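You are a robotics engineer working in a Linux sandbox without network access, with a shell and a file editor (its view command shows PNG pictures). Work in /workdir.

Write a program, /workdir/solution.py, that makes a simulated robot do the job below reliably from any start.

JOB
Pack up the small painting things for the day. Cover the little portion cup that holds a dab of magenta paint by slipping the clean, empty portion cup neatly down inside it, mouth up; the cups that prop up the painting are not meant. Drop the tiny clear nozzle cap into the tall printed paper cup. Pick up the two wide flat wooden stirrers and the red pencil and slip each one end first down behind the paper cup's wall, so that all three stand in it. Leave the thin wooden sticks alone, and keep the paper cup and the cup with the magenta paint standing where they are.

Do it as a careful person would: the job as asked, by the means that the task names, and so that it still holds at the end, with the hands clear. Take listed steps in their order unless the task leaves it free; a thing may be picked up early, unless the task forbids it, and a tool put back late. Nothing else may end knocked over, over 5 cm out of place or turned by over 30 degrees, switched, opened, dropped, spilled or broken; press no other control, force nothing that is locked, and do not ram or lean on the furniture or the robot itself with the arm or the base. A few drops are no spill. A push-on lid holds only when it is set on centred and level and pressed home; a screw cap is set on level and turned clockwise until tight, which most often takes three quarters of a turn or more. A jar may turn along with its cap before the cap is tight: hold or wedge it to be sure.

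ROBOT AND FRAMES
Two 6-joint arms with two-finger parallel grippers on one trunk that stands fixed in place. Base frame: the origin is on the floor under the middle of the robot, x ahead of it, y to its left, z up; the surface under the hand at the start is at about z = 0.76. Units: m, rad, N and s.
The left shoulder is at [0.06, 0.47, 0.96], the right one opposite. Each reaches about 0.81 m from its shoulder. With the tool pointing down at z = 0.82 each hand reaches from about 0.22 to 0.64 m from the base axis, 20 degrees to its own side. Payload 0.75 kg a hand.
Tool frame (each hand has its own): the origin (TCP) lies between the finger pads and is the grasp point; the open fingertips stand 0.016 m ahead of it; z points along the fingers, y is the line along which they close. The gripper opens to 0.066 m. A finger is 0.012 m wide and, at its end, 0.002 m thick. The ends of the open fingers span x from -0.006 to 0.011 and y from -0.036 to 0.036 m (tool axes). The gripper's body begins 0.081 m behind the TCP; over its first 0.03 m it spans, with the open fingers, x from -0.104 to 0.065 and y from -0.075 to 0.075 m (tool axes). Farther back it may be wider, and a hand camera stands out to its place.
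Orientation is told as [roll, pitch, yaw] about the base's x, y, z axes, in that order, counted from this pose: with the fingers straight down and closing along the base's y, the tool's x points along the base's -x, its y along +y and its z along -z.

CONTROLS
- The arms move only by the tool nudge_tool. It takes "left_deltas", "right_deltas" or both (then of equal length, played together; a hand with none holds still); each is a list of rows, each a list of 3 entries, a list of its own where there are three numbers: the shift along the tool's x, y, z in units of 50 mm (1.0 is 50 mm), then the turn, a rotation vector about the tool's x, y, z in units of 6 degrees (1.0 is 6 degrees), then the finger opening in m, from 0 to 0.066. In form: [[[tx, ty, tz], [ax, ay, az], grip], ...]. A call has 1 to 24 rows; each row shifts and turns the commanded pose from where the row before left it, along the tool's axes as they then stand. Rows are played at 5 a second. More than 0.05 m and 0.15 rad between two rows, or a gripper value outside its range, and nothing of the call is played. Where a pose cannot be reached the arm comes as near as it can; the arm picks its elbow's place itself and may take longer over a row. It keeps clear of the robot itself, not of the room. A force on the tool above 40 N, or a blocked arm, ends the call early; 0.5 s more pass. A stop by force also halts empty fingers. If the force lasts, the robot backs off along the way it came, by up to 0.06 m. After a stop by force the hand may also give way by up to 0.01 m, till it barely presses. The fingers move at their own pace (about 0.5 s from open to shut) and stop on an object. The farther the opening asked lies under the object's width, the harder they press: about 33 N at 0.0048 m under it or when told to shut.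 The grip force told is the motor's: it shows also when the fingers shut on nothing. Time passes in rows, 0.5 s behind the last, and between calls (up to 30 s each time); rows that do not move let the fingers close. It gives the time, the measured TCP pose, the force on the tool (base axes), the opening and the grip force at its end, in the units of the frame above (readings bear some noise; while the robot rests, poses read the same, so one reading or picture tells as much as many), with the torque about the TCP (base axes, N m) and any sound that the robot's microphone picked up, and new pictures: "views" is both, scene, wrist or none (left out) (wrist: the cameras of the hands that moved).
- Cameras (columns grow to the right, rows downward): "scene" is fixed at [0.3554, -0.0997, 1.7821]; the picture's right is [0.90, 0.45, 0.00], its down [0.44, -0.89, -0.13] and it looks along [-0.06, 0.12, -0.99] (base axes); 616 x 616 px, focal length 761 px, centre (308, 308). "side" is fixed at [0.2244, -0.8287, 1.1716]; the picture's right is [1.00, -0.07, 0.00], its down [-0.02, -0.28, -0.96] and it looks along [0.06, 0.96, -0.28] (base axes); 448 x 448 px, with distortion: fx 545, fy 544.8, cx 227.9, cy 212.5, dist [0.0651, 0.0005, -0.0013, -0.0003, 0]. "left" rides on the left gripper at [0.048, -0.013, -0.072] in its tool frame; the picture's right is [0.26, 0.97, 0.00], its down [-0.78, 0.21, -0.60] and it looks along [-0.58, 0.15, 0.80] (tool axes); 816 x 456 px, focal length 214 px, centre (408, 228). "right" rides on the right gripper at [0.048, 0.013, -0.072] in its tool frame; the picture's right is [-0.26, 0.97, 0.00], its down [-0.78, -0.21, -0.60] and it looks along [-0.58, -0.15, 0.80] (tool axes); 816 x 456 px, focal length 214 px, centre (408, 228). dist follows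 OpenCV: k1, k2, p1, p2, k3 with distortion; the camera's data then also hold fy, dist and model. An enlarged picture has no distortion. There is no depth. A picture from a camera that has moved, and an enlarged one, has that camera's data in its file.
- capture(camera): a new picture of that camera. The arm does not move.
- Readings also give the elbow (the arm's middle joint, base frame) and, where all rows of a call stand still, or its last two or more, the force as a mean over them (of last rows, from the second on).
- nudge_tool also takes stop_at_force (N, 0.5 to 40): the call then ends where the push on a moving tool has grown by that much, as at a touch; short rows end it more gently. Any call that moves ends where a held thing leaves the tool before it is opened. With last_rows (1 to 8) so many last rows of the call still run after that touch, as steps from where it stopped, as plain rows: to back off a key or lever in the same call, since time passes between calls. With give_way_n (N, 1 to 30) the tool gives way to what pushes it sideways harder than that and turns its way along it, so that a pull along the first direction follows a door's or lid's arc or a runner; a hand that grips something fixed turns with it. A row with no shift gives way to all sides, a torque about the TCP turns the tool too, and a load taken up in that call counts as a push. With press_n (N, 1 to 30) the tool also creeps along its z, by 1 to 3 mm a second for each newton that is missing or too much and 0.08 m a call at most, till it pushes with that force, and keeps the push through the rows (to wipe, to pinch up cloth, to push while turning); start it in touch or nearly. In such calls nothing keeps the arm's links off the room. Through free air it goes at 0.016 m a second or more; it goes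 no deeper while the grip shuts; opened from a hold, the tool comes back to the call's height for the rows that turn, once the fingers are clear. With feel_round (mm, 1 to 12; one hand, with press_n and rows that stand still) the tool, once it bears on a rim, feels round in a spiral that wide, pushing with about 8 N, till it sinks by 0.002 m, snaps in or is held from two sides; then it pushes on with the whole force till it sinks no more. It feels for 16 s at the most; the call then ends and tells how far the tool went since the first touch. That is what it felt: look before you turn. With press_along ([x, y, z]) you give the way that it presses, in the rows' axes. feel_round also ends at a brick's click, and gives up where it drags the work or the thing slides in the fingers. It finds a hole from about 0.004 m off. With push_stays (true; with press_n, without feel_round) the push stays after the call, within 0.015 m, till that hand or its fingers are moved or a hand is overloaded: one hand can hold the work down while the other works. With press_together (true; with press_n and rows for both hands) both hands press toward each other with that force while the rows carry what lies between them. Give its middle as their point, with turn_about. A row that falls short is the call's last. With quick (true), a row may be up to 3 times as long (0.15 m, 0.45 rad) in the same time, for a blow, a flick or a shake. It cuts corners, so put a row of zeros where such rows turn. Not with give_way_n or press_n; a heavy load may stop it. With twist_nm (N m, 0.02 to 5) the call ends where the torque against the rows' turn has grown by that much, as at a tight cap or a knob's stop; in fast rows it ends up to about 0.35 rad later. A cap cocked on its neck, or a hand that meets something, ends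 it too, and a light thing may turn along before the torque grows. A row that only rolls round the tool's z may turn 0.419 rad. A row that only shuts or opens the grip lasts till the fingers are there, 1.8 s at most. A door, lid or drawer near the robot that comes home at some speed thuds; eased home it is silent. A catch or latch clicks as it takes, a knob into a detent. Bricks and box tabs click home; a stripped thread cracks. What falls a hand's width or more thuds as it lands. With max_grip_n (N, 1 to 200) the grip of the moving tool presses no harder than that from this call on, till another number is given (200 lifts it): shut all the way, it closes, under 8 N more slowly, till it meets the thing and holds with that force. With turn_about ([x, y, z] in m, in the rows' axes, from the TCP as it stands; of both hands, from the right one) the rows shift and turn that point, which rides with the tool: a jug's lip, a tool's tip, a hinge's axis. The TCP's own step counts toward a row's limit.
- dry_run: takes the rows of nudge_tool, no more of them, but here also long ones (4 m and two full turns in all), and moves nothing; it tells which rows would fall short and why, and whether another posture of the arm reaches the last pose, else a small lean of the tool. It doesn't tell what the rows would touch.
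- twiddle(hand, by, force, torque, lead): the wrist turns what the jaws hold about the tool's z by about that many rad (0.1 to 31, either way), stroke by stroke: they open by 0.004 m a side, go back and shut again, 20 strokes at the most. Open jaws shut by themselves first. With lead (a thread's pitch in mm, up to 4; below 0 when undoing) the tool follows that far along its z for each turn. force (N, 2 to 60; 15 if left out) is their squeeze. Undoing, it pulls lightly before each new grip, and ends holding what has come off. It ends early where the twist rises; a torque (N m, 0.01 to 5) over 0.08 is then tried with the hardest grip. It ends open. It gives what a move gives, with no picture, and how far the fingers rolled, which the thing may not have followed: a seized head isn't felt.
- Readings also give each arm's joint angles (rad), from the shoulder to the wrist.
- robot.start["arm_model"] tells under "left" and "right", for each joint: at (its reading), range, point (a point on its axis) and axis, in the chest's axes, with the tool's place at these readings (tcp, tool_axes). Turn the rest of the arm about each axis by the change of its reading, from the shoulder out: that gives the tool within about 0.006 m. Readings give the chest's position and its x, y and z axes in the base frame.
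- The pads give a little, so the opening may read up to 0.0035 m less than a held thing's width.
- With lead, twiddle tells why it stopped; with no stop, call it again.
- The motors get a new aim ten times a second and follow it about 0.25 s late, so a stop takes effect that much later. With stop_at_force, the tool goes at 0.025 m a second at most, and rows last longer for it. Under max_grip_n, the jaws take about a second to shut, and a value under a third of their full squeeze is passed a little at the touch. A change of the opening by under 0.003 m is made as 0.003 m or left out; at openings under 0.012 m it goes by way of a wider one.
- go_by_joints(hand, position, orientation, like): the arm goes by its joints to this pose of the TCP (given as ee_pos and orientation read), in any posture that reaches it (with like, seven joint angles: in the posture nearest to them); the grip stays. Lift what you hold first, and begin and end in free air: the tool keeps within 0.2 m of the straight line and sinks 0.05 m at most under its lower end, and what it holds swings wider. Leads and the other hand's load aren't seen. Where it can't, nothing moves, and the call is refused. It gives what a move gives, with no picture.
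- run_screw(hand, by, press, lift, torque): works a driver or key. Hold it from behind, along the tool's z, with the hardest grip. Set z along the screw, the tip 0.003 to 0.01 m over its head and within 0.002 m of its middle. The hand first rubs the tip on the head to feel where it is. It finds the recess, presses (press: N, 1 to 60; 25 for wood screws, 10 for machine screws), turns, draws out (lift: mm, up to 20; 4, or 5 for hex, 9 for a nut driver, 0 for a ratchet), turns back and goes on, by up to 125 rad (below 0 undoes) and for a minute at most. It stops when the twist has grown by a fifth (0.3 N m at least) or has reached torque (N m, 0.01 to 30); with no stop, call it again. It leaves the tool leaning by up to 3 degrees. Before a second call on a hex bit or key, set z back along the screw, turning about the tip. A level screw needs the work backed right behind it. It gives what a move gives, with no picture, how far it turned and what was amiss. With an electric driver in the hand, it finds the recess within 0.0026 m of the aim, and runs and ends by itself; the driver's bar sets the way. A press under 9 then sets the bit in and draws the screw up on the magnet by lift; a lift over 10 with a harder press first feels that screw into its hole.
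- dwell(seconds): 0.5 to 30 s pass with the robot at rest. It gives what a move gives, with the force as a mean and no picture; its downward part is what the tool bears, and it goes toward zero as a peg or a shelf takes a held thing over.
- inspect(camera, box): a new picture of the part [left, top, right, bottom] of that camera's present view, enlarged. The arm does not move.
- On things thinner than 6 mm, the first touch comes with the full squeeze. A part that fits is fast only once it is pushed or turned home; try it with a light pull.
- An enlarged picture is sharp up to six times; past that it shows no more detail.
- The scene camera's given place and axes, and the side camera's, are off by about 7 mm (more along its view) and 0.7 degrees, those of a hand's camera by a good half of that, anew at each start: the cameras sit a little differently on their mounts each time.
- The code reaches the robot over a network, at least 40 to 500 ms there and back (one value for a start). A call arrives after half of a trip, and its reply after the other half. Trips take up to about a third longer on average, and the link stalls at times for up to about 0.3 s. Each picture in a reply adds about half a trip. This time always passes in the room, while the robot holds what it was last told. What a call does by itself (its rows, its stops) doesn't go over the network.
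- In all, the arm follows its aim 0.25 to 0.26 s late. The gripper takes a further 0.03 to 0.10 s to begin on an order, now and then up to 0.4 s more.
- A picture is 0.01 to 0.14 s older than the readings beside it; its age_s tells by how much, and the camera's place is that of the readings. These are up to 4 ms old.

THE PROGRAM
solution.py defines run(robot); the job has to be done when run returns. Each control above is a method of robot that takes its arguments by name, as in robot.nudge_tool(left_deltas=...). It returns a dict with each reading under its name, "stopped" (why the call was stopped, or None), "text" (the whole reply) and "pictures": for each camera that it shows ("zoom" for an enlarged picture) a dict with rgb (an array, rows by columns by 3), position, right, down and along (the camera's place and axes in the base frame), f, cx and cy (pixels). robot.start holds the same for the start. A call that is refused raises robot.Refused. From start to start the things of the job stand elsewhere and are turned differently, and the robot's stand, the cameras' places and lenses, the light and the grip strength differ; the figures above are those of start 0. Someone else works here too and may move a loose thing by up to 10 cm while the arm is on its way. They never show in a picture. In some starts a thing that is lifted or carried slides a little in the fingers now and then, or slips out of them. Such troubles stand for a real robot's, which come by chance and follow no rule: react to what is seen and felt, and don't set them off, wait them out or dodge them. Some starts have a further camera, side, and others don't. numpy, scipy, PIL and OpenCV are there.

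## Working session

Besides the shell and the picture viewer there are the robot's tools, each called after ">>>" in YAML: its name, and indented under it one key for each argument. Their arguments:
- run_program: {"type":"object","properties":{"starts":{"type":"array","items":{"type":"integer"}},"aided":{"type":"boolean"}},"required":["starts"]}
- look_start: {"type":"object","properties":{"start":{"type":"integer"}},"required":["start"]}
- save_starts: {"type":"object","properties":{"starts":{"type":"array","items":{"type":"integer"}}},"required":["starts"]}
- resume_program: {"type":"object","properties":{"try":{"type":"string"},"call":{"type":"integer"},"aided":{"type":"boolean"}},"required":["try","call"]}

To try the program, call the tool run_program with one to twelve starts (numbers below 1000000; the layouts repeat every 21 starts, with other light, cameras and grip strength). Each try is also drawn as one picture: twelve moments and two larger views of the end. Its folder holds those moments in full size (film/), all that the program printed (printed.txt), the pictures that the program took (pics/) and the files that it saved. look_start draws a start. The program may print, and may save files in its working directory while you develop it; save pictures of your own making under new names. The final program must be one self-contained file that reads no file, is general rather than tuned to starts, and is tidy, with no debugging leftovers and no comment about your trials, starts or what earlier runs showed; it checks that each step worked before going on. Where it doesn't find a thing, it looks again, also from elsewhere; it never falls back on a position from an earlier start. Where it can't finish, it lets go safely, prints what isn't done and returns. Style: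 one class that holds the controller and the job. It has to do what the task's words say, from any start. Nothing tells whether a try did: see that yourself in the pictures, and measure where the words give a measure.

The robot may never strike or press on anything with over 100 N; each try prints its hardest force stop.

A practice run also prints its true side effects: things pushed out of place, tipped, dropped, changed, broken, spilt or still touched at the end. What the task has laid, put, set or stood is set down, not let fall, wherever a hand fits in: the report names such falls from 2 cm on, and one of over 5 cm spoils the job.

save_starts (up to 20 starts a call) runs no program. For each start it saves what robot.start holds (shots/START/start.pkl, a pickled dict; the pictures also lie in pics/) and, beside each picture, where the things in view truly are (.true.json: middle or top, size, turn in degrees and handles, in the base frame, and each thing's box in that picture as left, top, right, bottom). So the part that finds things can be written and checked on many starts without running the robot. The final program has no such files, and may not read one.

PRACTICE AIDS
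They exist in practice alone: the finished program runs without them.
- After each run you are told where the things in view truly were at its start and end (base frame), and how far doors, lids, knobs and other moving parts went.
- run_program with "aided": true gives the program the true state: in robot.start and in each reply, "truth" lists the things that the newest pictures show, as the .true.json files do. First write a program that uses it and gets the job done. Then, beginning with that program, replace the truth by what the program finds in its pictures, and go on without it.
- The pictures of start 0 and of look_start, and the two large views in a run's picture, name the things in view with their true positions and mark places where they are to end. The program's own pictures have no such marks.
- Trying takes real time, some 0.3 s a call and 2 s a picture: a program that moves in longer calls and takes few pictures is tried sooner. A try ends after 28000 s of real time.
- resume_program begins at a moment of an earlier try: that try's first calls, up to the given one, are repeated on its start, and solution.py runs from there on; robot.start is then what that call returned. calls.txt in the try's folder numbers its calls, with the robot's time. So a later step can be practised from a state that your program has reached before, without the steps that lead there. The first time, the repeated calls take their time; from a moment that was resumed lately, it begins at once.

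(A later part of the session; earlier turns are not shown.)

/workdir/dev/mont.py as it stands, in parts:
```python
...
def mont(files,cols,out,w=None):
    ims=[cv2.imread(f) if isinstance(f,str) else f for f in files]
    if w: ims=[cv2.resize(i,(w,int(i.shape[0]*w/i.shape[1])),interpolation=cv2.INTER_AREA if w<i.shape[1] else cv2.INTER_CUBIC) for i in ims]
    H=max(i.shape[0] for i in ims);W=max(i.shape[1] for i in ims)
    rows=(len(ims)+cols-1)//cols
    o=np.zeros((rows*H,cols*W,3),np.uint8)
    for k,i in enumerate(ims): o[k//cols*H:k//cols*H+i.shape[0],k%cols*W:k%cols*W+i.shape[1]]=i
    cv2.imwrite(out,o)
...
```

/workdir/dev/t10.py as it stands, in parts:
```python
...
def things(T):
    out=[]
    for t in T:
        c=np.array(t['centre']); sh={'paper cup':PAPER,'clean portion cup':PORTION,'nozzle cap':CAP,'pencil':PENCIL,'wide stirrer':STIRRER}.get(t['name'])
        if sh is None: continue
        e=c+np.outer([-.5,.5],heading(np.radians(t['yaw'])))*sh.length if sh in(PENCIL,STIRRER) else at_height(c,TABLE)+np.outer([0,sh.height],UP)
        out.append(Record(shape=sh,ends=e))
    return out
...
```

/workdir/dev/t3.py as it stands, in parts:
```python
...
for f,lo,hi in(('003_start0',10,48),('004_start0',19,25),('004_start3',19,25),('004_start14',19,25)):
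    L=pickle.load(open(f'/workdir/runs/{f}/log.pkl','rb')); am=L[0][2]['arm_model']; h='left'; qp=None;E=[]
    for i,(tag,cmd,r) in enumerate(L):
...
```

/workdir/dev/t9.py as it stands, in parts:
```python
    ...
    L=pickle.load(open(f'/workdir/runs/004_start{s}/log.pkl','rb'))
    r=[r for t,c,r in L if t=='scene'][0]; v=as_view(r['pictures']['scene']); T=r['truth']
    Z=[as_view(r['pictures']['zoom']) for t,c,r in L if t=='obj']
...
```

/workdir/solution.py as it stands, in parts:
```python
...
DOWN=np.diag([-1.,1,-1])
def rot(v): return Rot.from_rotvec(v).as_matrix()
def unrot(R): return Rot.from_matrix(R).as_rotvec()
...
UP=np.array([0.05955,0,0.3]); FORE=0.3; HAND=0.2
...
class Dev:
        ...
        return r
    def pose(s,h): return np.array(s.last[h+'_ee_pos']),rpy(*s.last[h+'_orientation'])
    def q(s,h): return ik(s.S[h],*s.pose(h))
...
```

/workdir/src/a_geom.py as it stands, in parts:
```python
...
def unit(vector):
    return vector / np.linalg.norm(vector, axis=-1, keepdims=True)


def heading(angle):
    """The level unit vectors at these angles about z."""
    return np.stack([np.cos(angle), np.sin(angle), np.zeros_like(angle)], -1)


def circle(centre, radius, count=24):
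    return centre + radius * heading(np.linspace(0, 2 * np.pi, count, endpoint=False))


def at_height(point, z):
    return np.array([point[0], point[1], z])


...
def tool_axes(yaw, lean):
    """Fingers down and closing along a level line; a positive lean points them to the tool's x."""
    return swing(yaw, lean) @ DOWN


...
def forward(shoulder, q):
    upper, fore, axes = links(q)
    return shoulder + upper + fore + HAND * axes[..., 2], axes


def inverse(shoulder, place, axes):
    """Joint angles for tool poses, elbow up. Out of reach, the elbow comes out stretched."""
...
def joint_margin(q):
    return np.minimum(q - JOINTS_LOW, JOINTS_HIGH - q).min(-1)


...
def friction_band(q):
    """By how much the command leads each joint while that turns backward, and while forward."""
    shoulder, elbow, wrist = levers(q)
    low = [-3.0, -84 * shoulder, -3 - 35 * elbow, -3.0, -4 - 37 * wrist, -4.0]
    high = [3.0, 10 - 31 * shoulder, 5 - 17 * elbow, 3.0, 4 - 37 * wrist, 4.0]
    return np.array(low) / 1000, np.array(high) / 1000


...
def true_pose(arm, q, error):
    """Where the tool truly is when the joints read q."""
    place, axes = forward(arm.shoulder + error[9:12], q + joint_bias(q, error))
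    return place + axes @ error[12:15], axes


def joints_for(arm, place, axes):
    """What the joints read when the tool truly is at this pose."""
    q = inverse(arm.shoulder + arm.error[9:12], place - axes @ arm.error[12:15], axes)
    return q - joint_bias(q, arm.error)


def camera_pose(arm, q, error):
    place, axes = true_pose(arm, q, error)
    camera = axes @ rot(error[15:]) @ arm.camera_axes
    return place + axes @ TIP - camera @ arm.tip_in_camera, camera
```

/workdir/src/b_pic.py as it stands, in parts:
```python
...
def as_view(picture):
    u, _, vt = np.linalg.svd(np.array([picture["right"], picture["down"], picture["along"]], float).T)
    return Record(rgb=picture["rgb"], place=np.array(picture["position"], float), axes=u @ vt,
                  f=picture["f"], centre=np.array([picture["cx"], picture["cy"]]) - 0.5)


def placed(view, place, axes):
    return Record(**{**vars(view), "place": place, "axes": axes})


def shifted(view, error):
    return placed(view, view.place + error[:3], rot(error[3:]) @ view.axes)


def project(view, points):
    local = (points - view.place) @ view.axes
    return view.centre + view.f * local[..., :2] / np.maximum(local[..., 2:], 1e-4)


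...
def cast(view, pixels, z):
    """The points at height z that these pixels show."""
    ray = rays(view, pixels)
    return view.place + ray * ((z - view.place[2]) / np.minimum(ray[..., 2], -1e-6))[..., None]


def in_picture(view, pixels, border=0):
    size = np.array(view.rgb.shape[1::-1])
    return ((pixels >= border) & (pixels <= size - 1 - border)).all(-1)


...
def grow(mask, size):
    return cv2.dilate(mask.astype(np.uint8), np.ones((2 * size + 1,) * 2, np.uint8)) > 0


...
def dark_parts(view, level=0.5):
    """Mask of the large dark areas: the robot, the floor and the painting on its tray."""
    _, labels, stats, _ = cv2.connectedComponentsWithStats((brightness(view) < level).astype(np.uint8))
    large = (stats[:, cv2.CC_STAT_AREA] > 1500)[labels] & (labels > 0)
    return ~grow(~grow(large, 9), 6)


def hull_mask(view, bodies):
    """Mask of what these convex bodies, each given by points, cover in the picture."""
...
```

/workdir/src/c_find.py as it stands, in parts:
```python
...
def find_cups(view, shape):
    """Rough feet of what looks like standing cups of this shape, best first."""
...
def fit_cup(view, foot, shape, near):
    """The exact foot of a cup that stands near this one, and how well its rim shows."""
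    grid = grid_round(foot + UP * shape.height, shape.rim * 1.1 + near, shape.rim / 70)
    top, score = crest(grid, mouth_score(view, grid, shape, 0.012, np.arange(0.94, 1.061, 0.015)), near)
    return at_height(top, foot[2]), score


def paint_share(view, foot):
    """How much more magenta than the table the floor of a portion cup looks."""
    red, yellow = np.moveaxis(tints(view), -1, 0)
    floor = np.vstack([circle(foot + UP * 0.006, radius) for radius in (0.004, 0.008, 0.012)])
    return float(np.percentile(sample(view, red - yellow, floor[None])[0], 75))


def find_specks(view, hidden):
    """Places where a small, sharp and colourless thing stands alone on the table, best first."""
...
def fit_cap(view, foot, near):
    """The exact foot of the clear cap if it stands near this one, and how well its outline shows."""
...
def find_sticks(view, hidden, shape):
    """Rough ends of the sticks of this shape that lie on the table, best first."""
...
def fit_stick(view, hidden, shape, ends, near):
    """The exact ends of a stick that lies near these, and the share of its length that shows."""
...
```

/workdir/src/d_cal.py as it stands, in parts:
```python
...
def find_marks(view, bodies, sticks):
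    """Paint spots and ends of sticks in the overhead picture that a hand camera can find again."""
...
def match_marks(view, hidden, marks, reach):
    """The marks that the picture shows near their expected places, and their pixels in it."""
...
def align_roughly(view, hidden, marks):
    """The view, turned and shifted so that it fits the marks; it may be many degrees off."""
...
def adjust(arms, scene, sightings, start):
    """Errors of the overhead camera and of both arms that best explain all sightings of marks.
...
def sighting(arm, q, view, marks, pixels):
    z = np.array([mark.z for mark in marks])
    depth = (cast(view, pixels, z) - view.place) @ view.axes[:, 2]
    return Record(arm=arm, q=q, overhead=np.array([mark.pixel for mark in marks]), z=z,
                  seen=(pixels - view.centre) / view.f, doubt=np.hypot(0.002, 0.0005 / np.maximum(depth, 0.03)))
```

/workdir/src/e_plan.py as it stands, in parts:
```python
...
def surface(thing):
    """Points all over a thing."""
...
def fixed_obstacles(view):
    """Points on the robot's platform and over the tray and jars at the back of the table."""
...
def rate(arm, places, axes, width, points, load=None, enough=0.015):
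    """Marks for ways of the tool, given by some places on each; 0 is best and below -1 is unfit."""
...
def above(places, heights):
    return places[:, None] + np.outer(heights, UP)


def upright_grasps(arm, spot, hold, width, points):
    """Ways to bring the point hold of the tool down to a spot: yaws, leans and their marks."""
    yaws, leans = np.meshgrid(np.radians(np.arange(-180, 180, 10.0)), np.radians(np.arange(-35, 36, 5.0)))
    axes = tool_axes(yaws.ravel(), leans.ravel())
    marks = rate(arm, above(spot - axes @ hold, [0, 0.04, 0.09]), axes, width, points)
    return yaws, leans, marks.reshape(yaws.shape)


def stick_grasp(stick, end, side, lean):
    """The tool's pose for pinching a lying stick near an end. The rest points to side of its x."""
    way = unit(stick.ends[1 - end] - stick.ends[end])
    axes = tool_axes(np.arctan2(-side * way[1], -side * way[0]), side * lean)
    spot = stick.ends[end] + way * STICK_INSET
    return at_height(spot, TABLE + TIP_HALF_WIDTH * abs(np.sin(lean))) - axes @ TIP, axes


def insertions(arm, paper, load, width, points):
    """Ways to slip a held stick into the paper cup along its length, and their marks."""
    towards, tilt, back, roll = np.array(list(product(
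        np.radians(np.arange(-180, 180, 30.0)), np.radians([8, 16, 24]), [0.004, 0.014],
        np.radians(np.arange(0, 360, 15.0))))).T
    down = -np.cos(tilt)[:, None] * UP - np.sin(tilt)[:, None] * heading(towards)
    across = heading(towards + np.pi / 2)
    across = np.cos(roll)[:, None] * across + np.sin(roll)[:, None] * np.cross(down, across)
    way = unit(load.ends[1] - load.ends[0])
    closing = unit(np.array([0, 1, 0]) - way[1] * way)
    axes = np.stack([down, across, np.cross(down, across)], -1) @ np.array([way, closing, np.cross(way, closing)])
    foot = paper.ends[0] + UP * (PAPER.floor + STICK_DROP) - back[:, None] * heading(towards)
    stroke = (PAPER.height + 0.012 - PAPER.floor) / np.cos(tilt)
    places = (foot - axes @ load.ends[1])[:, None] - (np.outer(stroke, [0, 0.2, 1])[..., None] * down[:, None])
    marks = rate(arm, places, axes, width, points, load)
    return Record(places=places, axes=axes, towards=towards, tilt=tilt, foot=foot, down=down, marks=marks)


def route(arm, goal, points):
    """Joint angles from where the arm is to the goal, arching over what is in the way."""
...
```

```bash
cd /workdir; cat > src/f_job.py <<'E'
# ---------------------------------------------------------------------------- the job

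# Poses of the left hand, as place and yaw; the right hand's are their mirror images.
PARKED = (0.25, 0.42, 1.05), 0.0
VIEWPOINTS = [((0.27, 0.24, 0.98), -0.3), ((0.28, 0.06, 0.97), 0.2), ((0.37, 0.06, 0.98), -1.0),
              ((0.46, 0.16, 0.97), -2.0), ((0.38, 0.30, 0.96), -1.3)]
CUP_HOLD = TIP - [0, 0, 0.010]              # where a held cup's rim lies, tool frame
CAP_HOLD = TIP - [0, 0, 0.008]              # where a held cap's middle lies
NESTED = 0.007                              # how much higher the inner cup stands
JOINT_SLACK = np.array([0.001, 0.0015, 0.002, 0.003, 0.003, 0.006])


class Mishap(Exception):
    """A step did not go as planned."""


def standing(name, shape, foot):
    return Record(name=name, shape=shape, ends=foot + np.outer([0, shape.height], UP))


def outline(thing, pad):
    """Points whose hull covers the thing."""
    radii = (thing.shape.width / 2,) * 2 if thing.shape in (STIRRER, PENCIL) else (thing.shape.foot, thing.shape.rim)
    return np.vstack([circle(end, radius + pad) for end, radius in zip(thing.ends, radii)])


def tool_reading(reply, name):
    return np.array(reply[name + "_ee_pos"]), Rotation.from_euler("xyz", reply[name + "_orientation"]).as_matrix() @ DOWN


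class Packer:
    """The controller of both arms and the job itself."""

    def __init__(self, robot):
        self.robot = robot
        self.arms = [self.new_arm("left", 1), self.new_arm("right", -1)]
        self.note(robot.start)
        self.error = np.zeros(len(SCENE_DOUBT) + 2 * len(ARM_DOUBT))
        self.sightings = []
        self.overhead = as_view(robot.start["pictures"]["scene"])
        self.paper = self.painted = self.clean = self.cap = None
        self.lying, self.inserted, self.marks = [], [], []

    def new_arm(self, name, side):
        start = self.robot.start
        place, axes = tool_reading(start, name)
        view = as_view(start["pictures"][name])
        shoulder = np.round(np.add(start["chest position"], start["arm_model"][name]["point"][1]), 3)
        return Record(name=name, side=side, shoulder=shoulder, view=view, camera_axes=axes.T @ view.axes,
                      tip_in_camera=(place + axes @ TIP - view.place) @ view.axes,
                      error=np.zeros(len(ARM_DOUBT)), grip=OPEN, load=None, command=None)

    # ---- moving

    def note(self, reply):
        for arm in self.arms:
            arm.q = inverse(arm.shoulder, *tool_reading(reply, arm.name))
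            arm.width = reply[arm.name + "_width"]

    def pose(self, arm):
        return true_pose(arm, arm.q, arm.error)

    def play(self, arm, commands, **options):
        """Takes the command through these joint angles, one row each unless they lie far apart."""
        rows = []
        for command in commands:
            (a, a_axes), (b, b_axes) = forward(arm.shoulder, arm.command), forward(arm.shoulder, command)
            count = int(max(np.linalg.norm(b - a) / 0.042, np.linalg.norm(unrot(a_axes.T @ b_axes)) / 0.13)) + 1
            for q in np.linspace(arm.command, command, count + 1)[1:]:
                b, b_axes = forward(arm.shoulder, q)
                rows.append([((b - a) @ a_axes / 0.05).tolist(),
                             (unrot(a_axes.T @ b_axes) / np.radians(6)).tolist(), arm.grip])
                a, a_axes = b, b_axes
            arm.command = command
        for part in np.array_split(np.arange(len(rows)), (len(rows) + 23) // 24):
            reply = self.robot.nudge_tool(**{arm.name + "_deltas": [rows[i] for i in part]}, **options)
            self.note(reply)
            if reply["stopped"] or "out of reach" in reply["text"]:
                arm.command = arm.q
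                raise Mishap(f"the {arm.name} arm stopped: {reply['stopped'] or 'out of reach'}")

    def follow(self, arm, path, speed):
        """Follows a path of joint angles smoothly, leading each joint by what its friction takes."""
        place, axes = forward(arm.shoulder, path)
        turns = np.linalg.norm(unrot(axes[1:] @ axes[:-1].swapaxes(1, 2)), axis=1)
        length = np.r_[0, np.cumsum(np.maximum(np.linalg.norm(np.diff(place, axis=0), axis=1), turns / 4) + 1e-9)]
        times = np.linspace(0, 1, int(length[-1] / (0.2 * speed) * 1.2) + 3)[1:]
        stations = length[-1] * (times - 0.8 * np.sin(2 * np.pi * times) / (2 * np.pi) * 0.4)
        lead, last, commands = arm.command - arm.q, path[0], []
        for q in np.array([np.interp(stations, length, joint) for joint in path.T]).T:
            low, high = friction_band(q)
            moved = abs(q - last) > JOINT_SLACK
            lead, last = np.where(moved, np.where(q > last, high, low), lead), np.where(moved, q, last)
            commands.append(q + lead)
        self.play(arm, commands + commands[-1:])

    def settle(self, arm, place, axes, slack=0.0008, rounds=5):
        """Works the joints through their friction until the tool is at the pose."""
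        goal = joints_for(arm, place, axes)
        for _ in range(rounds):
            now, now_axes = self.pose(arm)
            miss = (place - now) * [1, 1, 0.7]
            if np.linalg.norm(miss) < slack and np.linalg.norm(unrot(now_axes.T @ axes)) < 12 * slack:
                break
            low, high = friction_band(goal)
            lead, error, spare = arm.command - arm.q, goal - arm.q, 0.1 * (high - low)
            lead = np.where(error > 0, np.maximum(lead, high - spare), np.minimum(lead, low + spare))
            lead = np.clip(lead, low - 0.025, high + 0.025)
            self.play(arm, [np.where(abs(error) > JOINT_SLACK * slack / 0.0012, goal + lead, arm.command)] * 2)

    def slide(self, arm, place, axes, speed=0.05):
        """Moves the tool along a straight line."""
        now, now_axes = self.pose(arm)
        shares = np.linspace(0, 1, 15)[:, None]
        path = joints_for(arm, now + shares * (place - now), rot(shares * unrot(axes @ now_axes.T)) @ now_axes)
        if joint_margin(path[-1]) < -0.1:
            raise Mishap(f"the {arm.name} arm cannot reach")
        self.follow(arm, path, speed)

    def lift(self, arm, height, speed=0.06):
        place, axes = self.pose(arm)
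        self.slide(arm, place + UP * height, axes, speed)

    def travel(self, arm, place, axes, *without):
        """Moves the tool to a pose over everything that is in the way."""
        path = route(arm, joints_for(arm, place, axes), self.obstacles(*without))
        if path is None:
            raise Mishap(f"no free way for the {arm.name} arm")
        self.follow(arm, path, 0.11)

    def own_pose(self, arm, place, yaw):
        return np.multiply(place, [1, arm.side, 1]), tool_axes(yaw * arm.side, 0.0)

    def park(self, arm):
        """Takes the arm out of the overhead picture, and makes its command known exactly."""
        place, axes = self.own_pose(arm, *PARKED)
        arm.grip = OPEN
        if arm.command is not None:
            self.travel(arm, place, axes)
        self.note(self.robot.go_by_joints(hand=arm.name, position=place.tolist(), orientation=[0.0, 0.0, 0.0]))
        arm.command = inverse(arm.shoulder, place, axes)

    def set_grip(self, arm, width, **options):
        arm.grip = float(np.clip(width, 0, OPEN))
        self.play(arm, [arm.command] * (1 if width else 3), **options)

    def take(self, arm, thing, ends, size, force):
        """Shuts the fingers on a thing of this size; the ends are those of its axis."""
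        self.set_grip(arm, 0, max_grip_n=force)
        if not size - 0.0055 < arm.width < size + 0.004:
            raise Mishap(f"the fingers missed the {thing.name}")
        place, axes = self.pose(arm)
        radius = thing.shape.width / 2 if thing.shape in (STIRRER, PENCIL) else thing.shape.rim
        arm.load = Record(thing=thing, ends=(ends - place) @ axes, radius=radius, size=arm.width)

    def check_load(self, arm):
        if arm.width < arm.load.size - 0.004:
            raise Mishap(f"the {arm.load.thing.name} slipped out")

    def let_go(self, arm, gap):
        self.set_grip(arm, arm.width + 2 * gap)
        arm.load = None

    # ---- seeing

    def things(self, *without):
        held = [arm.load.thing for arm in self.arms if arm.load]
        every = [self.paper, self.painted, self.clean, self.cap, *self.lying, *self.inserted]
        return [t for t in every if t and not any(t is other for other in (*without, *held))]

    def obstacles(self, *without):
        return np.vstack([self.fixed] + [surface(thing) for thing in self.things(*without)])

    def scene(self):
        return shifted(self.overhead, self.error[:len(SCENE_DOUBT)])

    def hand_view(self, arm, picture=None):
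        return placed(as_view(picture) if picture else arm.view, *camera_pose(arm, arm.q, arm.error))

    def close_up(self, camera, view, points):
        """An enlarged picture of the part of a camera's view that shows these points."""
        size = np.array(view.rgb.shape[1::-1])
        pixels = np.clip(project(view, points), 0, size)
        half = size / 2 * np.clip((np.ptp(pixels, axis=0) / size).max(), 1 / 6, 1)
        middle = np.clip((pixels.min(0) + pixels.max(0)) / 2, half, size - half)
        box = np.round(np.r_[middle - half, middle + half]).astype(int).tolist()
        return placed(as_view(self.robot.inspect(camera=camera, box=box)["pictures"]["zoom"]), view.place, view.axes)

    def covered(self, view, *without):
        """Mask of what the upright things cover in a picture."""
        return hull_mask(view, [outline(t, 0.003) for t in self.things(*without) if not any(t is s for s in self.lying)])

    def survey(self):
        """Finds all things in a new overhead picture."""
        self.overhead = as_view(self.robot.capture(camera="scene")["pictures"]["scene"])
        view = self.scene()
        self.fixed = fixed_obstacles(view)
        feet = find_cups(view, PAPER)
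        if feet:
            self.paper = standing("paper cup", PAPER, fit_cup(view, feet[0], PAPER, 0.004)[0])
        fits = [fit_cup(view, foot, PORTION, 0.003) for foot in find_cups(view, PORTION)]
        cups = sorted((foot for foot, score in fits if score > 0.85), key=lambda foot: -paint_share(view, foot))
        if cups and paint_share(view, cups[0]) > 0.12:
            self.painted = standing("cup with the paint", PORTION, cups.pop(0))
        self.clean = standing("clean cup", PORTION, cups[0]) if cups else None
        self.cap, self.lying = None, []
        hidden = self.covered(view)
        for name, shape in (("stirrer", STIRRER), ("pencil", PENCIL)):
            for ends in find_sticks(view, hidden, shape):
                ends, score = fit_stick(view, hidden, shape, ends, 0.008)
                if score > 0.3:
                    self.lying.append(Record(name=name, shape=shape, ends=ends))
        hidden = hull_mask(view, [outline(thing, 0.004) for thing in self.things()]) | grow(dark_parts(view, 0.65), 2)
        for foot in find_specks(view, hidden)[:5 if not getattr(self, "cap_done", False) else 0]:
            zoom = self.close_up("scene", view, outline(standing("cap", CAP, foot), 0.02))
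            foot, score = fit_cap(zoom, foot, 0.012)
            if score > 0.55:
                self.cap = standing("nozzle cap", CAP, foot)
                break
        upright = [t for t in self.things() if not any(t is s for s in self.lying)]
        self.marks = find_marks(view, [outline(t, 0.006) for t in upright], self.lying)
        self.rims = [Record(pixel=project(view, t.ends[1]), z=t.ends[1, 2], thing=t)
                     for t in upright if t.shape in (PORTION, PAPER)]

    def sight(self, arm, q, view, rough=False):
        """Notes where a hand camera's picture shows the marks and the cups' rims."""
        view = placed(view, *camera_pose(arm, q, arm.error))
        hidden = dark_parts(view) | self.covered(view)
        if rough:
            view = align_roughly(view, hidden, self.marks)
        marks, pixels = match_marks(view, hidden, self.marks, 5)
        pixels = list(pixels)
        for rim in self.rims:
            top = cast(self.scene(), rim.pixel, rim.z)
            if in_picture(view, project(view, top), 20):
                foot, score = fit_cup(view, at_height(top, TABLE), rim.thing.shape, 0.007)
                if score > (0.8 if rim.thing.shape is PORTION else 0.6):
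                    marks.append(rim)
                    pixels.append(project(view, at_height(foot, rim.z)))
        if len(marks) >= (5 if rough else 2):
            self.sightings.append(sighting(arm, q, view, marks, np.array(pixels)))

    def learn(self):
        self.error, misses = adjust(self.arms, self.overhead, self.sightings, self.error)
        for arm, error in zip(self.arms, self.error[len(SCENE_DOUBT):].reshape(2, -1)):
            arm.error = error
        return misses

    def take_bearings(self, arm):
        view = as_view(self.robot.capture(camera=arm.name)["pictures"][arm.name])
        self.sight(arm, arm.q, view)
        self.learn()

    def calibrate(self):
        """Finds out how the arms and the overhead camera truly stand."""
        shots = []
        for arm in self.arms:
            tips = []
            for place, yaw in VIEWPOINTS:
                self.travel(arm, *self.own_pose(arm, place, yaw))
                shots.append((arm, arm.q, as_view(self.robot.capture(camera=arm.name)["pictures"][arm.name])))
                if len(tips) < 2:
                    place, axes = self.pose(arm)
                    around = place + (TIP + np.array(list(product([-0.02, 0.03], [-0.05, 0.05], [0])))) @ axes.T
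                    tip = tip_in_camera(arm, self.close_up(arm.name, self.hand_view(arm), around), arm.width)
                    tips += [] if tip is None else [tip]
            if tips:
                arm.tip_in_camera = np.mean(tips, 0)
            self.park(arm)
        for rough in (True, False):
            self.sightings = []
            for shot in shots:
                self.sight(*shot, rough)
            self.learn()
            if rough:
                self.survey()

    def find_again(self, arm, thing, near):
        """Measures a thing with the hand's camera, and checks that it is still where it was."""
        view = self.close_up(arm.name, self.hand_view(arm), outline(thing, near + 0.012))
        if thing.shape in (STIRRER, PENCIL):
            hidden = dark_parts(view, 0.3) | self.covered(view)
            ends, score = fit_stick(view, hidden, thing.shape, thing.ends, near)
            found = score > 0.25
        else:
            foot, score = (fit_cap(view, thing.ends[0], near) if thing.shape is CAP else
                           fit_cup(view, thing.ends[0], thing.shape, near))
            ends, found = thing.ends + foot - thing.ends[0], score > (0.65 if thing.shape is PORTION else 0.3)
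        self.trace("find_again", thing.name, score, (ends - thing.ends)[:, :2] * 1000)
        if not found:
            raise Mishap(f"the {thing.name} is not where it was")
        thing.ends = ends

    def trace(self, *what):
        pass

    # ---- the steps

    def come_over(self, arm, thing, grasp, height):
        """Brings the open hand over a thing, checking on the way; grasp() gives the pose to take it."""
        place, axes = grasp()
        self.travel(arm, place + UP * 0.09, axes)
        self.take_bearings(arm)
        self.find_again(arm, thing, 0.010)
        place, axes = grasp()
        self.slide(arm, place + UP * height, axes)
        self.settle(arm, place + UP * height, axes, 0.002)
        self.find_again(arm, thing, 0.005)
        return grasp()

    def nest_cup(self):
        clean, painted = self.clean, self.painted
        plans = []
        for arm in self.arms:
            yaws, leans, picking = upright_grasps(arm, clean.ends[1], CUP_HOLD, OPEN, self.obstacles(clean))
            placing = upright_grasps(arm, painted.ends[1] + UP * 0.012, CUP_HOLD, OPEN, self.obstacles(clean, painted))[2]
            turn = yaws[0, :, None] - yaws[0]
            marks = (picking - 0.6 * leans ** 2)[:, :, None] + placing[:, None] - 0.02 * turn ** 2
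            i, j, k = np.unravel_index(marks.argmax(), marks.shape)
            plans.append((marks.max(), arm, tool_axes(yaws[i, j], leans[i, j]), rot(-UP * turn[j, k])))
        mark, arm, axes, turn = max(plans, key=lambda plan: plan[0])
        if mark < -1.2:
            raise Mishap("no hand can get at the clean cup")
        place, axes = self.come_over(arm, clean, lambda: (clean.ends[1] - axes @ CUP_HOLD, axes), 0.022)
        self.slide(arm, place, axes, 0.03)
        self.settle(arm, place, axes, 0.001)
        self.take(arm, clean, clean.ends, 2 * PORTION.rim, 4)
        self.trace("taken")
        self.lift(arm, PORTION.height + 0.012)
        self.check_load(arm)
        self.trace("lifted")

        axes = turn @ axes
        foot = arm.load.ends[0]
        aside = -0.02 * unit(at_height(axes[:, 0], 0))
        self.travel(arm, painted.ends[1] + aside + UP * 0.012 - axes @ foot, axes)
        self.settle(arm, painted.ends[1] + aside + UP * 0.012 - axes @ foot, axes, 0.002)
        self.find_again(arm, painted, 0.006)
        self.trace("beside")
        for height, slack in ((0.005, 0.0007), (-0.010, 0.0008), (NESTED + 0.005 - PORTION.height, 0.001)):
            place = painted.ends[1] + UP * height - axes @ foot
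            self.slide(arm, place, axes, 0.02)
            self.settle(arm, place, axes, slack)
            self.trace("lower")
        self.let_go(arm, 0.008)
        self.trace("released")
        self.lift(arm, 0.06)
        self.park(arm)

    def drop_cap(self):
        cap, paper = self.cap, self.paper
        plans = []
        for arm in self.arms:
            yaws, leans, marks = upright_grasps(arm, cap.ends.mean(0), CAP_HOLD, 0.045, self.obstacles(cap))
            marks = marks - 0.6 * leans ** 2
            best = np.unravel_index(marks.argmax(), marks.shape)
            drop = cap_drops(arm, paper, CAP_HOLD, self.obstacles(cap))
            plans.append((marks.max() + drop.marks.max(), arm, tool_axes(yaws[best], leans[best]), drop))
        mark, arm, axes, drop = max(plans, key=lambda plan: plan[0])
        if mark < -2:
            raise Mishap("no hand can get at the nozzle cap")
        place, axes = self.come_over(arm, cap, lambda: (cap.ends.mean(0) - axes @ CAP_HOLD, axes), 0.035)
        self.set_grip(arm, 0.04)
        self.slide(arm, place, axes, 0.03)
        self.settle(arm, place, axes, 0.001)
        self.take(arm, cap, cap.ends, 2 * CAP.rim, 5)
        self.trace("taken")
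        self.lift(arm, 0.06)
        self.check_load(arm)
        best = drop.marks.argmax()
        places, axes = drop.places[best], drop.axes[best]
        self.travel(arm, places[-1], axes)
        self.settle(arm, places[-1], axes, 0.002)
        self.check_load(arm)
        self.trace("over")
        self.slide(arm, places[0], axes, 0.04)
        self.trace("in")
        self.let_go(arm, 0.005)
        self.cap, self.cap_done = None, True
        self.slide(arm, places[-1], axes)
        self.park(arm)

    def stand_stick(self, stick):
        paper, gap = self.paper, 0.008
        width = stick.shape.width + 2 * gap
        plans = []
        for arm, side, lean in product(self.arms, (1, -1), np.radians([0, 12, 24])):
            picks = []
            for end in (0, 1):
                place, axes = stick_grasp(stick, end, side, lean)
                mark = rate(arm, above(place[None], [0, 0.04, 0.09]), axes[None], width, self.obstacles(stick), enough=0.008)[0]
                picks.append((mark, end, Record(ends=(stick.ends[[end, 1 - end]] - place) @ axes, radius=stick.shape.width / 2)))
            mark, end, load = max(picks, key=lambda pick: pick[0])
            if mark > -1.2:
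                ways = insertions(arm, paper, load, width, self.obstacles(stick))
                plans.append((mark + self.liking(ways).max() - lean ** 2 - 0.05 * (side < 0), arm, end, side, lean))
        if not plans:
            raise Mishap(f"no hand can get at the {stick.name}")
        mark, arm, end, side, lean = max(plans, key=lambda plan: plan[0])
        self.trace("plan", mark, arm.name, end, side, lean)
        place, axes = self.come_over(arm, stick, lambda: stick_grasp(stick, end, side, lean), 0.04)
        self.set_grip(arm, width)
        self.slide(arm, place + UP * 0.008, axes, 0.04)
        self.settle(arm, place + UP * 0.008, axes, 0.001)
        self.touch_down(arm, place, axes)
        self.take(arm, stick, stick.ends[[end, 1 - end]], stick.shape.width, 12)
        self.trace("taken")
        self.lift(arm, 0.02, 0.03)
        self.lift(arm, 0.07)
        self.check_load(arm)
        self.trace("lifted")

        ways = insertions(arm, paper, arm.load, width, self.obstacles())
        best = self.liking(ways).argmax()
        self.trace("way", ways.marks[best], np.degrees([ways.towards[best], ways.tilt[best]]), ways.axes[best][:, 2])
        places, axes = ways.places[best], ways.axes[best]
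        self.travel(arm, places[-1], axes)
        self.settle(arm, places[-1], axes, 0.002)
        self.check_load(arm)
        self.trace("over")
        self.slide(arm, places[1], axes, 0.05)
        self.settle(arm, places[1], axes, 0.002)
        self.slide(arm, places[0], axes, 0.025)
        self.trace("in")
        self.let_go(arm, gap)
        self.trace("released")
        self.lying = [s for s in self.lying if s is not stick]
        self.slide(arm, places[0] - 0.04 * axes[:, 2], axes)
        self.lift(arm, 0.05)
        lean = heading(ways.towards[best])
        foot = paper.ends[0] + UP * PAPER.floor - 0.022 * lean
        stick.ends = foot + np.outer([0, stick.shape.length], unit(paper.ends[1] + 0.038 * lean - foot))
        self.inserted.append(stick)
        self.park(arm)

    def liking(self, ways):
        return ways.marks + 0.1 * np.cos(ways.towards) + 0.2 * ways.tilt

    def touch_down(self, arm, place, axes):
        """Lowers the fingertips until the table stops them."""
        start = self.pose(arm)[0][2]
        for depth in (0.003, 0.006, 0.009):
            goal = joints_for(arm, place - UP * depth, axes)
            if depth == 0.003:
                self.slide(arm, place - UP * depth, axes, 0.015)
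            else:
                self.play(arm, [arm.command + goal - last] * 2)
            last = goal
            self.trace("touch", (self.pose(arm)[0] - place) * 1000)
            if self.pose(arm)[0][2] - place[2] + depth > 0.0035:
                return

    def run(self):
        for arm in self.arms:
            self.park(arm)
        self.survey()
        self.calibrate()
        for step in ("cup", "cap", STIRRER, STIRRER, PENCIL):
            try:
                if step == "cup":
                    self.nest_cup()
                elif step == "cap":
                    self.drop_cap()
                else:
                    self.stand_stick([s for s in self.lying if s.shape is step][0])
            except Mishap as mishap:
                print(mishap)
                for arm in self.arms:
                    self.let_go(arm, 0.01)
                    if self.pose(arm)[0][2] < 0.95:
                        self.lift(arm, 0.08)
                        self.park(arm)
            self.survey()


def run(robot):
    Packer(robot).run()
E
python3 - <<'E'
p='/workdir/src/e_plan.py'; s=open(p).read()
s=s.replace('''def stick_grasp(''','''def cap_drops(arm, paper, hold, points):
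    """Ways to bring the held cap down into the paper cup's mouth, and their marks."""
    yaws, leans, depths, backs = np.array(list(product(
        np.radians(np.arange(-180, 180, 20.0)), np.radians(np.arange(-60, 31, 10.0)),
        [0.015, 0.025, 0.035, 0.045], [0.0, 0.01]))).T
    axes = tool_axes(yaws, leans)
    spots = paper.ends[1] - depths[:, None] * UP + (backs * -np.sign(leans))[:, None] * heading(yaws)
    places = (spots - axes @ hold)[:, None] + np.outer(depths + 0.03, [0, 1])[..., None] * UP
    marks = rate(arm, places, axes, 2 * CAP.rim + 0.01, points, enough=0.012)
    return Record(places=places, axes=axes, marks=marks + 8 * (depths - depths.max()))


def stick_grasp(''')
open(p,'w').write(s)
E
cat > dev/hooks.py <<'E'


import pickle, time, traceback
np.set_printoptions(precision=2, suppress=True, linewidth=200)
class Spy:
    def __init__(s, robot, dev):
        s.r, s.dev, s.start, s.Refused, s.n = robot, dev, robot.start, robot.Refused, 0
    def __getattr__(s, name):
        def call(**kw):
            r = getattr(s.r, name)(**kw); s.n += 1; s.dev.reply = r if 'left_ee_pos' in r else s.dev.reply
            if r.get('truth'): s.dev.truth = r['truth']
            s.dev.log.append(('call', s.n, name, kw, r))
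            if r.get('stopped'): s.dev.out('STOPPED', r['text'][-400:])
            return r
        return call
class Dev(Packer):
    PICS = True
    def __init__(s, robot):
        s.log = [('start', 0, 'start', {}, robot.start)]; s.f = open('out.txt', 'w'); s.reply = robot.start; s.truth = None
        super().__init__(Spy(robot, s))
    def out(s, *a):
        print(f'[{s.robot.n}]', *[round(float(x), 3) if isinstance(x, (float, np.floating)) else str(x).replace('\n', '') for x in a], file=s.f, flush=True)
    def trace(s, tag, *a):
        arm = min(s.arms, key=lambda a: abs(s.pose(a)[0][1]))
        if a: return s.out(tag, *a)
        s.out(tag, arm.name, s.pose(arm)[0] * 1000, 'w', arm.width * 1000, 'F', np.array(s.reply[arm.name + '_ft_force']), s.reply[arm.name + '_gripper_force'])
        if s.PICS:
            place, axes = s.pose(arm)
            v = s.close_up(arm.name, s.hand_view(arm), place + np.array(list(product([-0.03, 0.05], [-0.05, 0.05], [0, 0.03]))) @ axes.T)
            s.log.append(('trace', s.robot.n, tag, vars(v), dict(place=place, axes=axes, load=arm.load and arm.load.ends, arm=arm.name)))
    def close_up(s, camera, view, points):
        v = super().close_up(camera, view, points); s.log.append(('zoom', s.robot.n, camera, vars(v), dict(points=points))); return v
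    def settle(s, arm, place, axes, *a, **k):
        n, before = s.robot.n, s.pose(arm)[0] - place
        super().settle(arm, place, axes, *a, **k); p, R = s.pose(arm)
        s.out('  settle', before * 1000, s.robot.n - n, (p - place) * 1000, np.degrees(unrot(R @ axes.T)))
    def learn(s):
        m = super().learn(); k = len(s.sightings[-1].z)
        s.out('learn', [len(x.z) for x in s.sightings], 'median', np.median(m), (m < 3).mean(), 'scene', s.error[:6] * 1000); return m
    def survey(s):
        t = time.process_time(); super().survey()
        s.log.append(('survey', s.robot.n, '', vars(s.scene()), dict(things=[(t.name, t.ends.copy()) for t in s.things()])))
        s.out('survey', len(s.marks), [(t.name, np.round(t.ends.mean(0)[:2] * 1000).astype(int).tolist()) for t in s.things()], round(time.process_time() - t, 1))
    def calibrate(s):
        old = [a.tip_in_camera for a in s.arms]; super().calibrate()
        for a, o in zip(s.arms, old): s.out(a.name, 'cam', -a.camera_axes @ (a.tip_in_camera - o) * 1e3, 'off', np.degrees(a.error[:9]), a.error[9:15] * 1e3, np.degrees(a.error[15:]))
def run(robot):
    d = Dev(robot)
    try: d.run()
    except Exception: print(traceback.format_exc()[-900:]); d.out(traceback.format_exc())
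    finally: pickle.dump(d.log, open('log.pkl', 'wb'))
E
cat > dev/build.sh <<'E'
#!/bin/bash
cd /workdir; cat src/*.py "$@" > solution.py; python3 -m py_compile solution.py && wc -l solution.py
E
chmod +x dev/build.sh; dev/build.sh dev/hooks.py
```

```text
1285 solution.py
```

>>> run_program:
  starts: [0]

```text
start 0: the program ran to its end; ended at 412 s after 189 calls; force stops 0; side effects: none; picture: runs/007_start0/film.png
truly, at the start (base frame, m): clean portion cup middle [0.395, 0.032, 0.777], turned 85.0 degrees; clean portion cup middle [0.289, 0.059, 0.777], turned -141.0 degrees; nozzle cap middle [0.334, -0.04, 0.775], turned 0.0 degrees; paper cup middle [0.425, -0.057, 0.816], turned 87.0 degrees; wide stirrer middle [0.405, 0.16, 0.761], turned -177.0 degrees; wide stirrer middle [0.332, 0.117, 0.761], turned -3.0 degrees; pencil middle [0.391, -0.196, 0.764], turned -132.0 degrees; small riser cup middle [0.629, 0.103, 0.78], turned -90.0 degrees; small riser cup middle [0.626, -0.045, 0.78], turned -90.0 degrees
truly, at the end (base frame, m): clean portion cup middle [0.289, 0.057, 0.799], turned 82.0 degrees; clean portion cup middle [0.29, 0.057, 0.777], turned -145.0 degrees; nozzle cap middle [0.433, -0.058, 0.772], turned -94.0 degrees; paper cup middle [0.427, -0.059, 0.816], turned 87.0 degrees; wide stirrer middle [0.441, -0.068, 0.831], turned -22.0 degrees; wide stirrer middle [0.332, 0.117, 0.761], turned -3.0 degrees; pencil middle [0.446, -0.056, 0.841], turned -2.0 degrees; lid middle [0.55, -0.45, 0.842], turned -90.0 degrees; black paint tub middle [0.55, -0.45, 0.803], turned -90.0 degrees
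the left arm stopped: stopped in row 6 (left hand): the held thing left the tool; the commanded pose is now the measured one
the fingers missed the stirrer
```

```bash
cd /workdir; cut -c1-260 runs/007_start0/out.txt
```

```text
[6] survey 34 [('paper cup', [426, -60]), ('cup with the paint', [290, 57]), ('clean cup', [397, 29]), ('nozzle cap', [335, -42]), ('stirrer', [333, 116]), ('stirrer', [408, 159]), ('pencil', [389, -204])] 2.9
[34] learn [16, 18, 16, 10, 14, 16, 11, 20, 23, 15] median 0.419 0.95 scene [  3.69   5.97 -10.03  -1.95   0.42   8.83]
[38] survey 36 [('paper cup', [429, -56]), ('cup with the paint', [293, 59]), ('clean cup', [398, 32]), ('nozzle cap', [338, -39]), ('stirrer', [335, 117]), ('stirrer', [408, 161]), ('pencil', [392, -199])] 3.3
[38] learn [18, 19, 17, 12, 12, 18, 14, 21, 24, 16] median 0.379 0.936 scene [  2.88   6.39 -10.48  -2.45  -0.87   8.6 ]
[38] left cam [-1.24  1.92 -0.17] off [ 0.28  0.61 -0.52 -0.08  0.23 -2.18 -0.68 -0.05  0.  ] [ 0.32  0.46  0.8  -0.57  0.21 -0.18] [ 0.4  -0.19 -0.09]
[38] right cam [-3.91 -0.16 -2.43] off [-0.15 -0.21 -0.03  0.94 -1.56  1.79  0.23 -0.01 -0.  ] [-0.5  -0.86 -0.63  0.17 -0.13  0.13] [ 0.1  -0.15  0.07]
[41] learn [18, 19, 17, 12, 12, 18, 14, 21, 24, 16, 5] median 0.421 0.932 scene [  2.82   6.88 -10.84  -2.89  -0.76   8.92]
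[42] find_again clean cup 0.989 [[-0.24  1.24] [-0.24  1.24]]
[43]   settle [0.71 0.59 0.55] 0 [0.71 0.59 0.55] [-0.05 -0.08  0.14]
[44] find_again clean cup 0.985 [[0.27 0.46] [0.27 0.46]]
[45]   settle [ 0.17  0.79 -0.8 ] 0 [ 0.17  0.79 -0.8 ] [-0.02 -0.    0.14]
[46] taken left [398.18  33.77 796.86] w 40.0 F [ 2.1 -4.4  3.8] 3.5
[48] lifted left [397.31  35.43 840.64] w 40.0 F [-0.1  1.1 -8.5] 2.4
[50]   settle [-0.73  0.33 -0.49] 0 [-0.73  0.33 -0.49] [-0.12 -0.08  0.21]
[51] find_again cup with the paint 0.85 [[-0.27  1.59] [-0.27  1.59]]
[51] beside left [298.08  39.96 843.37] w 40.0 F [ 2.  -2.7  5.9] 2.6
[58]   settle [ 0.96  0.76 -1.5 ] 5 [-0.35  0.95 -0.8 ] [ 0.09 -0.13 -0.18]
[58] lower left [291.35  60.96 836.06] w 40.0 F [ 2.5 -2.3  4.8] 2.8
[65]   settle [-1.03 -0.27  0.46] 5 [-0.83 -0.26 -0.35] [-0.09  0.05 -0.08]
[65] lower left [290.87  59.75 821.51] w 40.0 F [  6.7 -16.   -5.7] 2.5
[67] STOPPED ght_gripper_force: 0.0right_joint angles: [0.255, -0.538, 0.0, 2.112, 0.003, 1.578, 0.255]right_elbow: [-0.0391, -0.4958, 1.248]left joints allow a turn about the tool's z of: [2.793, -3.142]chest position: [0.0002, -0.0, 0.9599]chest axes: [[1.0,
[77] survey 37 [('paper cup', [429, -56]), ('cup with the paint', [292, 60]), ('clean cup', [292, 60]), ('nozzle cap', [338, -39]), ('stirrer', [408, 160]), ('stirrer', [335, 117]), ('pencil', [393, -199])] 3.5
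[80] learn [18, 19, 17, 12, 12, 18, 14, 21, 24, 16, 5, 6] median 0.465 0.929 scene [  1.93   6.63 -10.86  -2.87  -1.08   7.92]
[81] find_again nozzle cap 0.673 [[ 0.83 -1.28] [ 0.83 -1.28]]
[87]   settle [0.64 2.02 1.2 ] 5 [ 0.69 -0.31 -1.5 ] [ 0.4  -0.11 -0.15]
[88] find_again nozzle cap 0.608 [[0.39 0.75] [0.39 0.75]]
[90]   settle [0.01 0.1  1.39] 0 [0.01 0.1  1.39] [ 0.19  0.01 -0.22]
[91] taken right [338.37 -38.68 783.42] w 14.4 F [ -4.5 -11.7   3.4] 6.5
[96]   settle [1.27 0.98 0.6 ] 0 [1.27 0.98 0.6 ] [0.2  0.23 0.06]
[96] over right [436.27 -54.54 910.08] w 14.4 F [-18.2 -21.1  -4.2] 6.3
[98] in right [434.38 -54.54 856.17] w 14.4 F [5.1 5.6 5.6] 6.6
[105] survey 35 [('paper cup', [428, -56]), ('cup with the paint', [292, 60]), ('clean cup', [291, 60]), ('stirrer', [408, 160]), ('stirrer', [335, 117]), ('pencil', [392, -199])] 3.1
[105] plan -0.148 left 0 1 0.0
[108] learn [18, 19, 17, 12, 12, 18, 14, 21, 24, 16, 5, 6, 4] median 0.499 0.925 scene [  2.34   7.07 -10.61  -3.24  -0.97   7.11]
[109] find_again stirrer 0.632 [[0.35 0.82] [0.35 0.82]]
[110]   settle [1.22 0.2  0.24] 0 [1.22 0.2  0.24] [ 0.14  0.02 -0.09]
[111] find_again stirrer 0.573 [[ 0.62 -0.35] [ 0.63 -0.39]]
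[113]   settle [ 0.09  0.26 -0.94] 0 [ 0.09  0.26 -0.94] [ 0.13  0.13 -0.13]
[114] touch [ 0.01  0.23 -0.79]
[115] touch [ 0.11  0.23 -0.89]
[123] survey 37 [('paper cup', [428, -56]), ('cup with the paint', [292, 60]), ('clean cup', [292, 60]), ('stirrer', [408, 162]), ('stirrer', [335, 117]), ('pencil', [392, -199])] 3.1
[123] plan -0.176 left 0 1 0.0
[126] learn [18, 19, 17, 12, 12, 18, 14, 21, 24, 16, 5, 6, 4, 5] median 0.54 0.916 scene [  2.06   7.08 -10.53  -3.22  -1.42   6.76]
[127] find_again stirrer 0.621 [[0.14 0.81] [0.14 0.8 ]]
[130]   settle [ 2.31 -1.23  0.52] 2 [-0.17  1.13 -2.21] [ 0.22  0.   -0.11]
[131] find_again stirrer 0.565 [[ 0.26 -0.79] [ 0.26 -0.75]]
[138]   settle [-1.01 -0.72  0.43] 5 [-0.92  0.59  0.03] [ 0.32  0.17 -0.41]
[139] touch [-0.07  1.56 -0.73]
[140] touch [ 0.14  1.16 -0.73]
[141] taken left [351.39 159.51 775.37] w 17.2 F [-3.7  6.3 14.5] 9.2
[144] lifted left [348.19 160.37 859.83] w 17.2 F [-1.3  0.6 -9.4] 9.6
[145] way -0.303 [0. 8.] [ 0.96 -0.26 -0.14]
[148]   settle [-1.72 -0.9   0.28] 0 [-1.72 -0.9   0.28] [-0.4   0.33 -0.26]
[148] over left [ 433.37  -54.24 1023.41] w 17.2 F [-5.7 16.   2.3] 9.2
[150]   settle [ 0.36 -0.06 -1.74] 0 [ 0.36 -0.06 -1.74] [-0.1   0.25 -0.05]
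[151] in left [418.81 -53.72 910.37] w 17.2 F [-1.4  6.9  7.7] 10.4
[153] released left [418.62 -53.75 906.67] w 33.2 F [-2.2  5.1  3.9] 0.1
[160] survey 32 [('paper cup', [429, -56]), ('cup with the paint', [292, 60]), ('clean cup', [292, 60]), ('stirrer', [336, 117]), ('pencil', [392, -199]), ('stirrer', [444, -56])] 3.5
[160] plan -0.558 right 0 -1 0.0
[162] learn [18, 19, 17, 12, 12, 18, 14, 21, 24, 16, 5, 6, 4, 5, 8] median 0.555 0.905 scene [  2.01   6.63 -10.61  -2.74  -1.34   6.58]
[163] find_again pencil 1.046 [[-0.03  1.37] [ 0.47  0.92]]
[164]   settle [0.09 0.55 0.24] 0 [0.09 0.55 0.24] [-0.08 -0.01  0.5 ]
[165] find_again pencil 1.058 [[1.84 1.3 ] [1.34 1.76]]
[167]   settle [-0.17 -0.16  0.54] 0 [-0.17 -0.16  0.54] [-0.16 -0.07 -0.06]
[168] touch [0.06 0.11 0.56]
[169] taken right [ 350.75 -245.57  776.48] w 6.4 F [-1.6 -1.7 15.7] 23.0
[172] lifted right [ 347.98 -247.59  860.41] w 6.4 F [ -1.8  -1.9 -10.6] 22.4
[173] way -0.692 [ 0. 24.] [ 0.91  0.   -0.41]
[177]   settle [ 0.71  2.9  -0.15] 2 [ 0.31 -0.56 -1.1 ] [-0.44 -0.22  0.01]
[177] over right [ 516.99  -56.09 1032.43] w 6.4 F [11.7 19.5 -0.6] 22.6
[179]   settle [-0.46  1.59  0.19] 0 [-0.46  1.59  0.19] [ 0.25  0.34 -0.07]
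[180] in right [465.64 -55.27 918.2 ] w 6.4 F [3.8 4.1 5.6] 22.3
[182] released right [465.03 -55.5  915.59] w 22.4 F [-0.7 -3.1  3.7] 0.1
[189] survey 33 [('paper cup', [432, -58]), ('cup with the paint', [292, 60]), ('clean cup', [292, 60]), ('stirrer', [335, 117]), ('stirrer', [444, -56]), ('pencil', [450, -56])] 3.2
```

View /workdir/runs/007_start0/film.png

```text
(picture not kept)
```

```bash
cd /workdir; cat > dev/show.py <<'E'
import sys,pickle,cv2,numpy as np
sys.path.insert(0,'/workdir/dev'); from mont import mont
run=sys.argv[1]; want=[int(x) for x in sys.argv[4:]]
L=pickle.load(open(f'/workdir/runs/{run}/log.pkl','rb')); ims=[]
for kind,n,name,kw,r in L:
    if kind=='call' and n in want:
        for p in r.get('pictures',{}).values():
            im=p['rgb'][...,::-1].copy(); cv2.putText(im,str(n),(5,30),0,1,(0,255,0),2); ims.append(im)
mont(ims,int(sys.argv[2]),'/workdir/dev/v.png',int(sys.argv[3]) or None)
E
python3 dev/show.py 007_start0 3 480 44 47 51 52 59 66 88 92 111 142 145 152; python3 - <<'E'
import pickle
L=pickle.load(open('/workdir/runs/007_start0/log.pkl','rb'))
for kind,n,name,kw,r in L:
    if kind=='call' and n in(67,68,116,117): print(n,name,r['stopped'],r['left_ee_pos'],r['left_width'],r['left_ft_force'],r['left_gripper_force'],[l for l in r['text'].split('\n') if 'sound' in l.lower()])
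E
```

```text
67 nudge_tool stopped in row 6 (left hand): the held thing left the tool; the commanded pose is now the measured one [0.2894, 0.0604, 0.8089] 0.0372 [1.9, -2.4, 1.4] 4.0 []
68 nudge_tool None [0.2895, 0.0604, 0.8089] 0.0572 [1.5, -1.9, 0.4] 0.0 []
116 nudge_tool None [0.3472, 0.1595, 0.7748] 0.0296 [-3.2, 6.7, 24.2] 9.4 []
117 nudge_tool None [0.3473, 0.1593, 0.775] 0.05 [-1.6, 2.2, -1.0] 0.1 []
```

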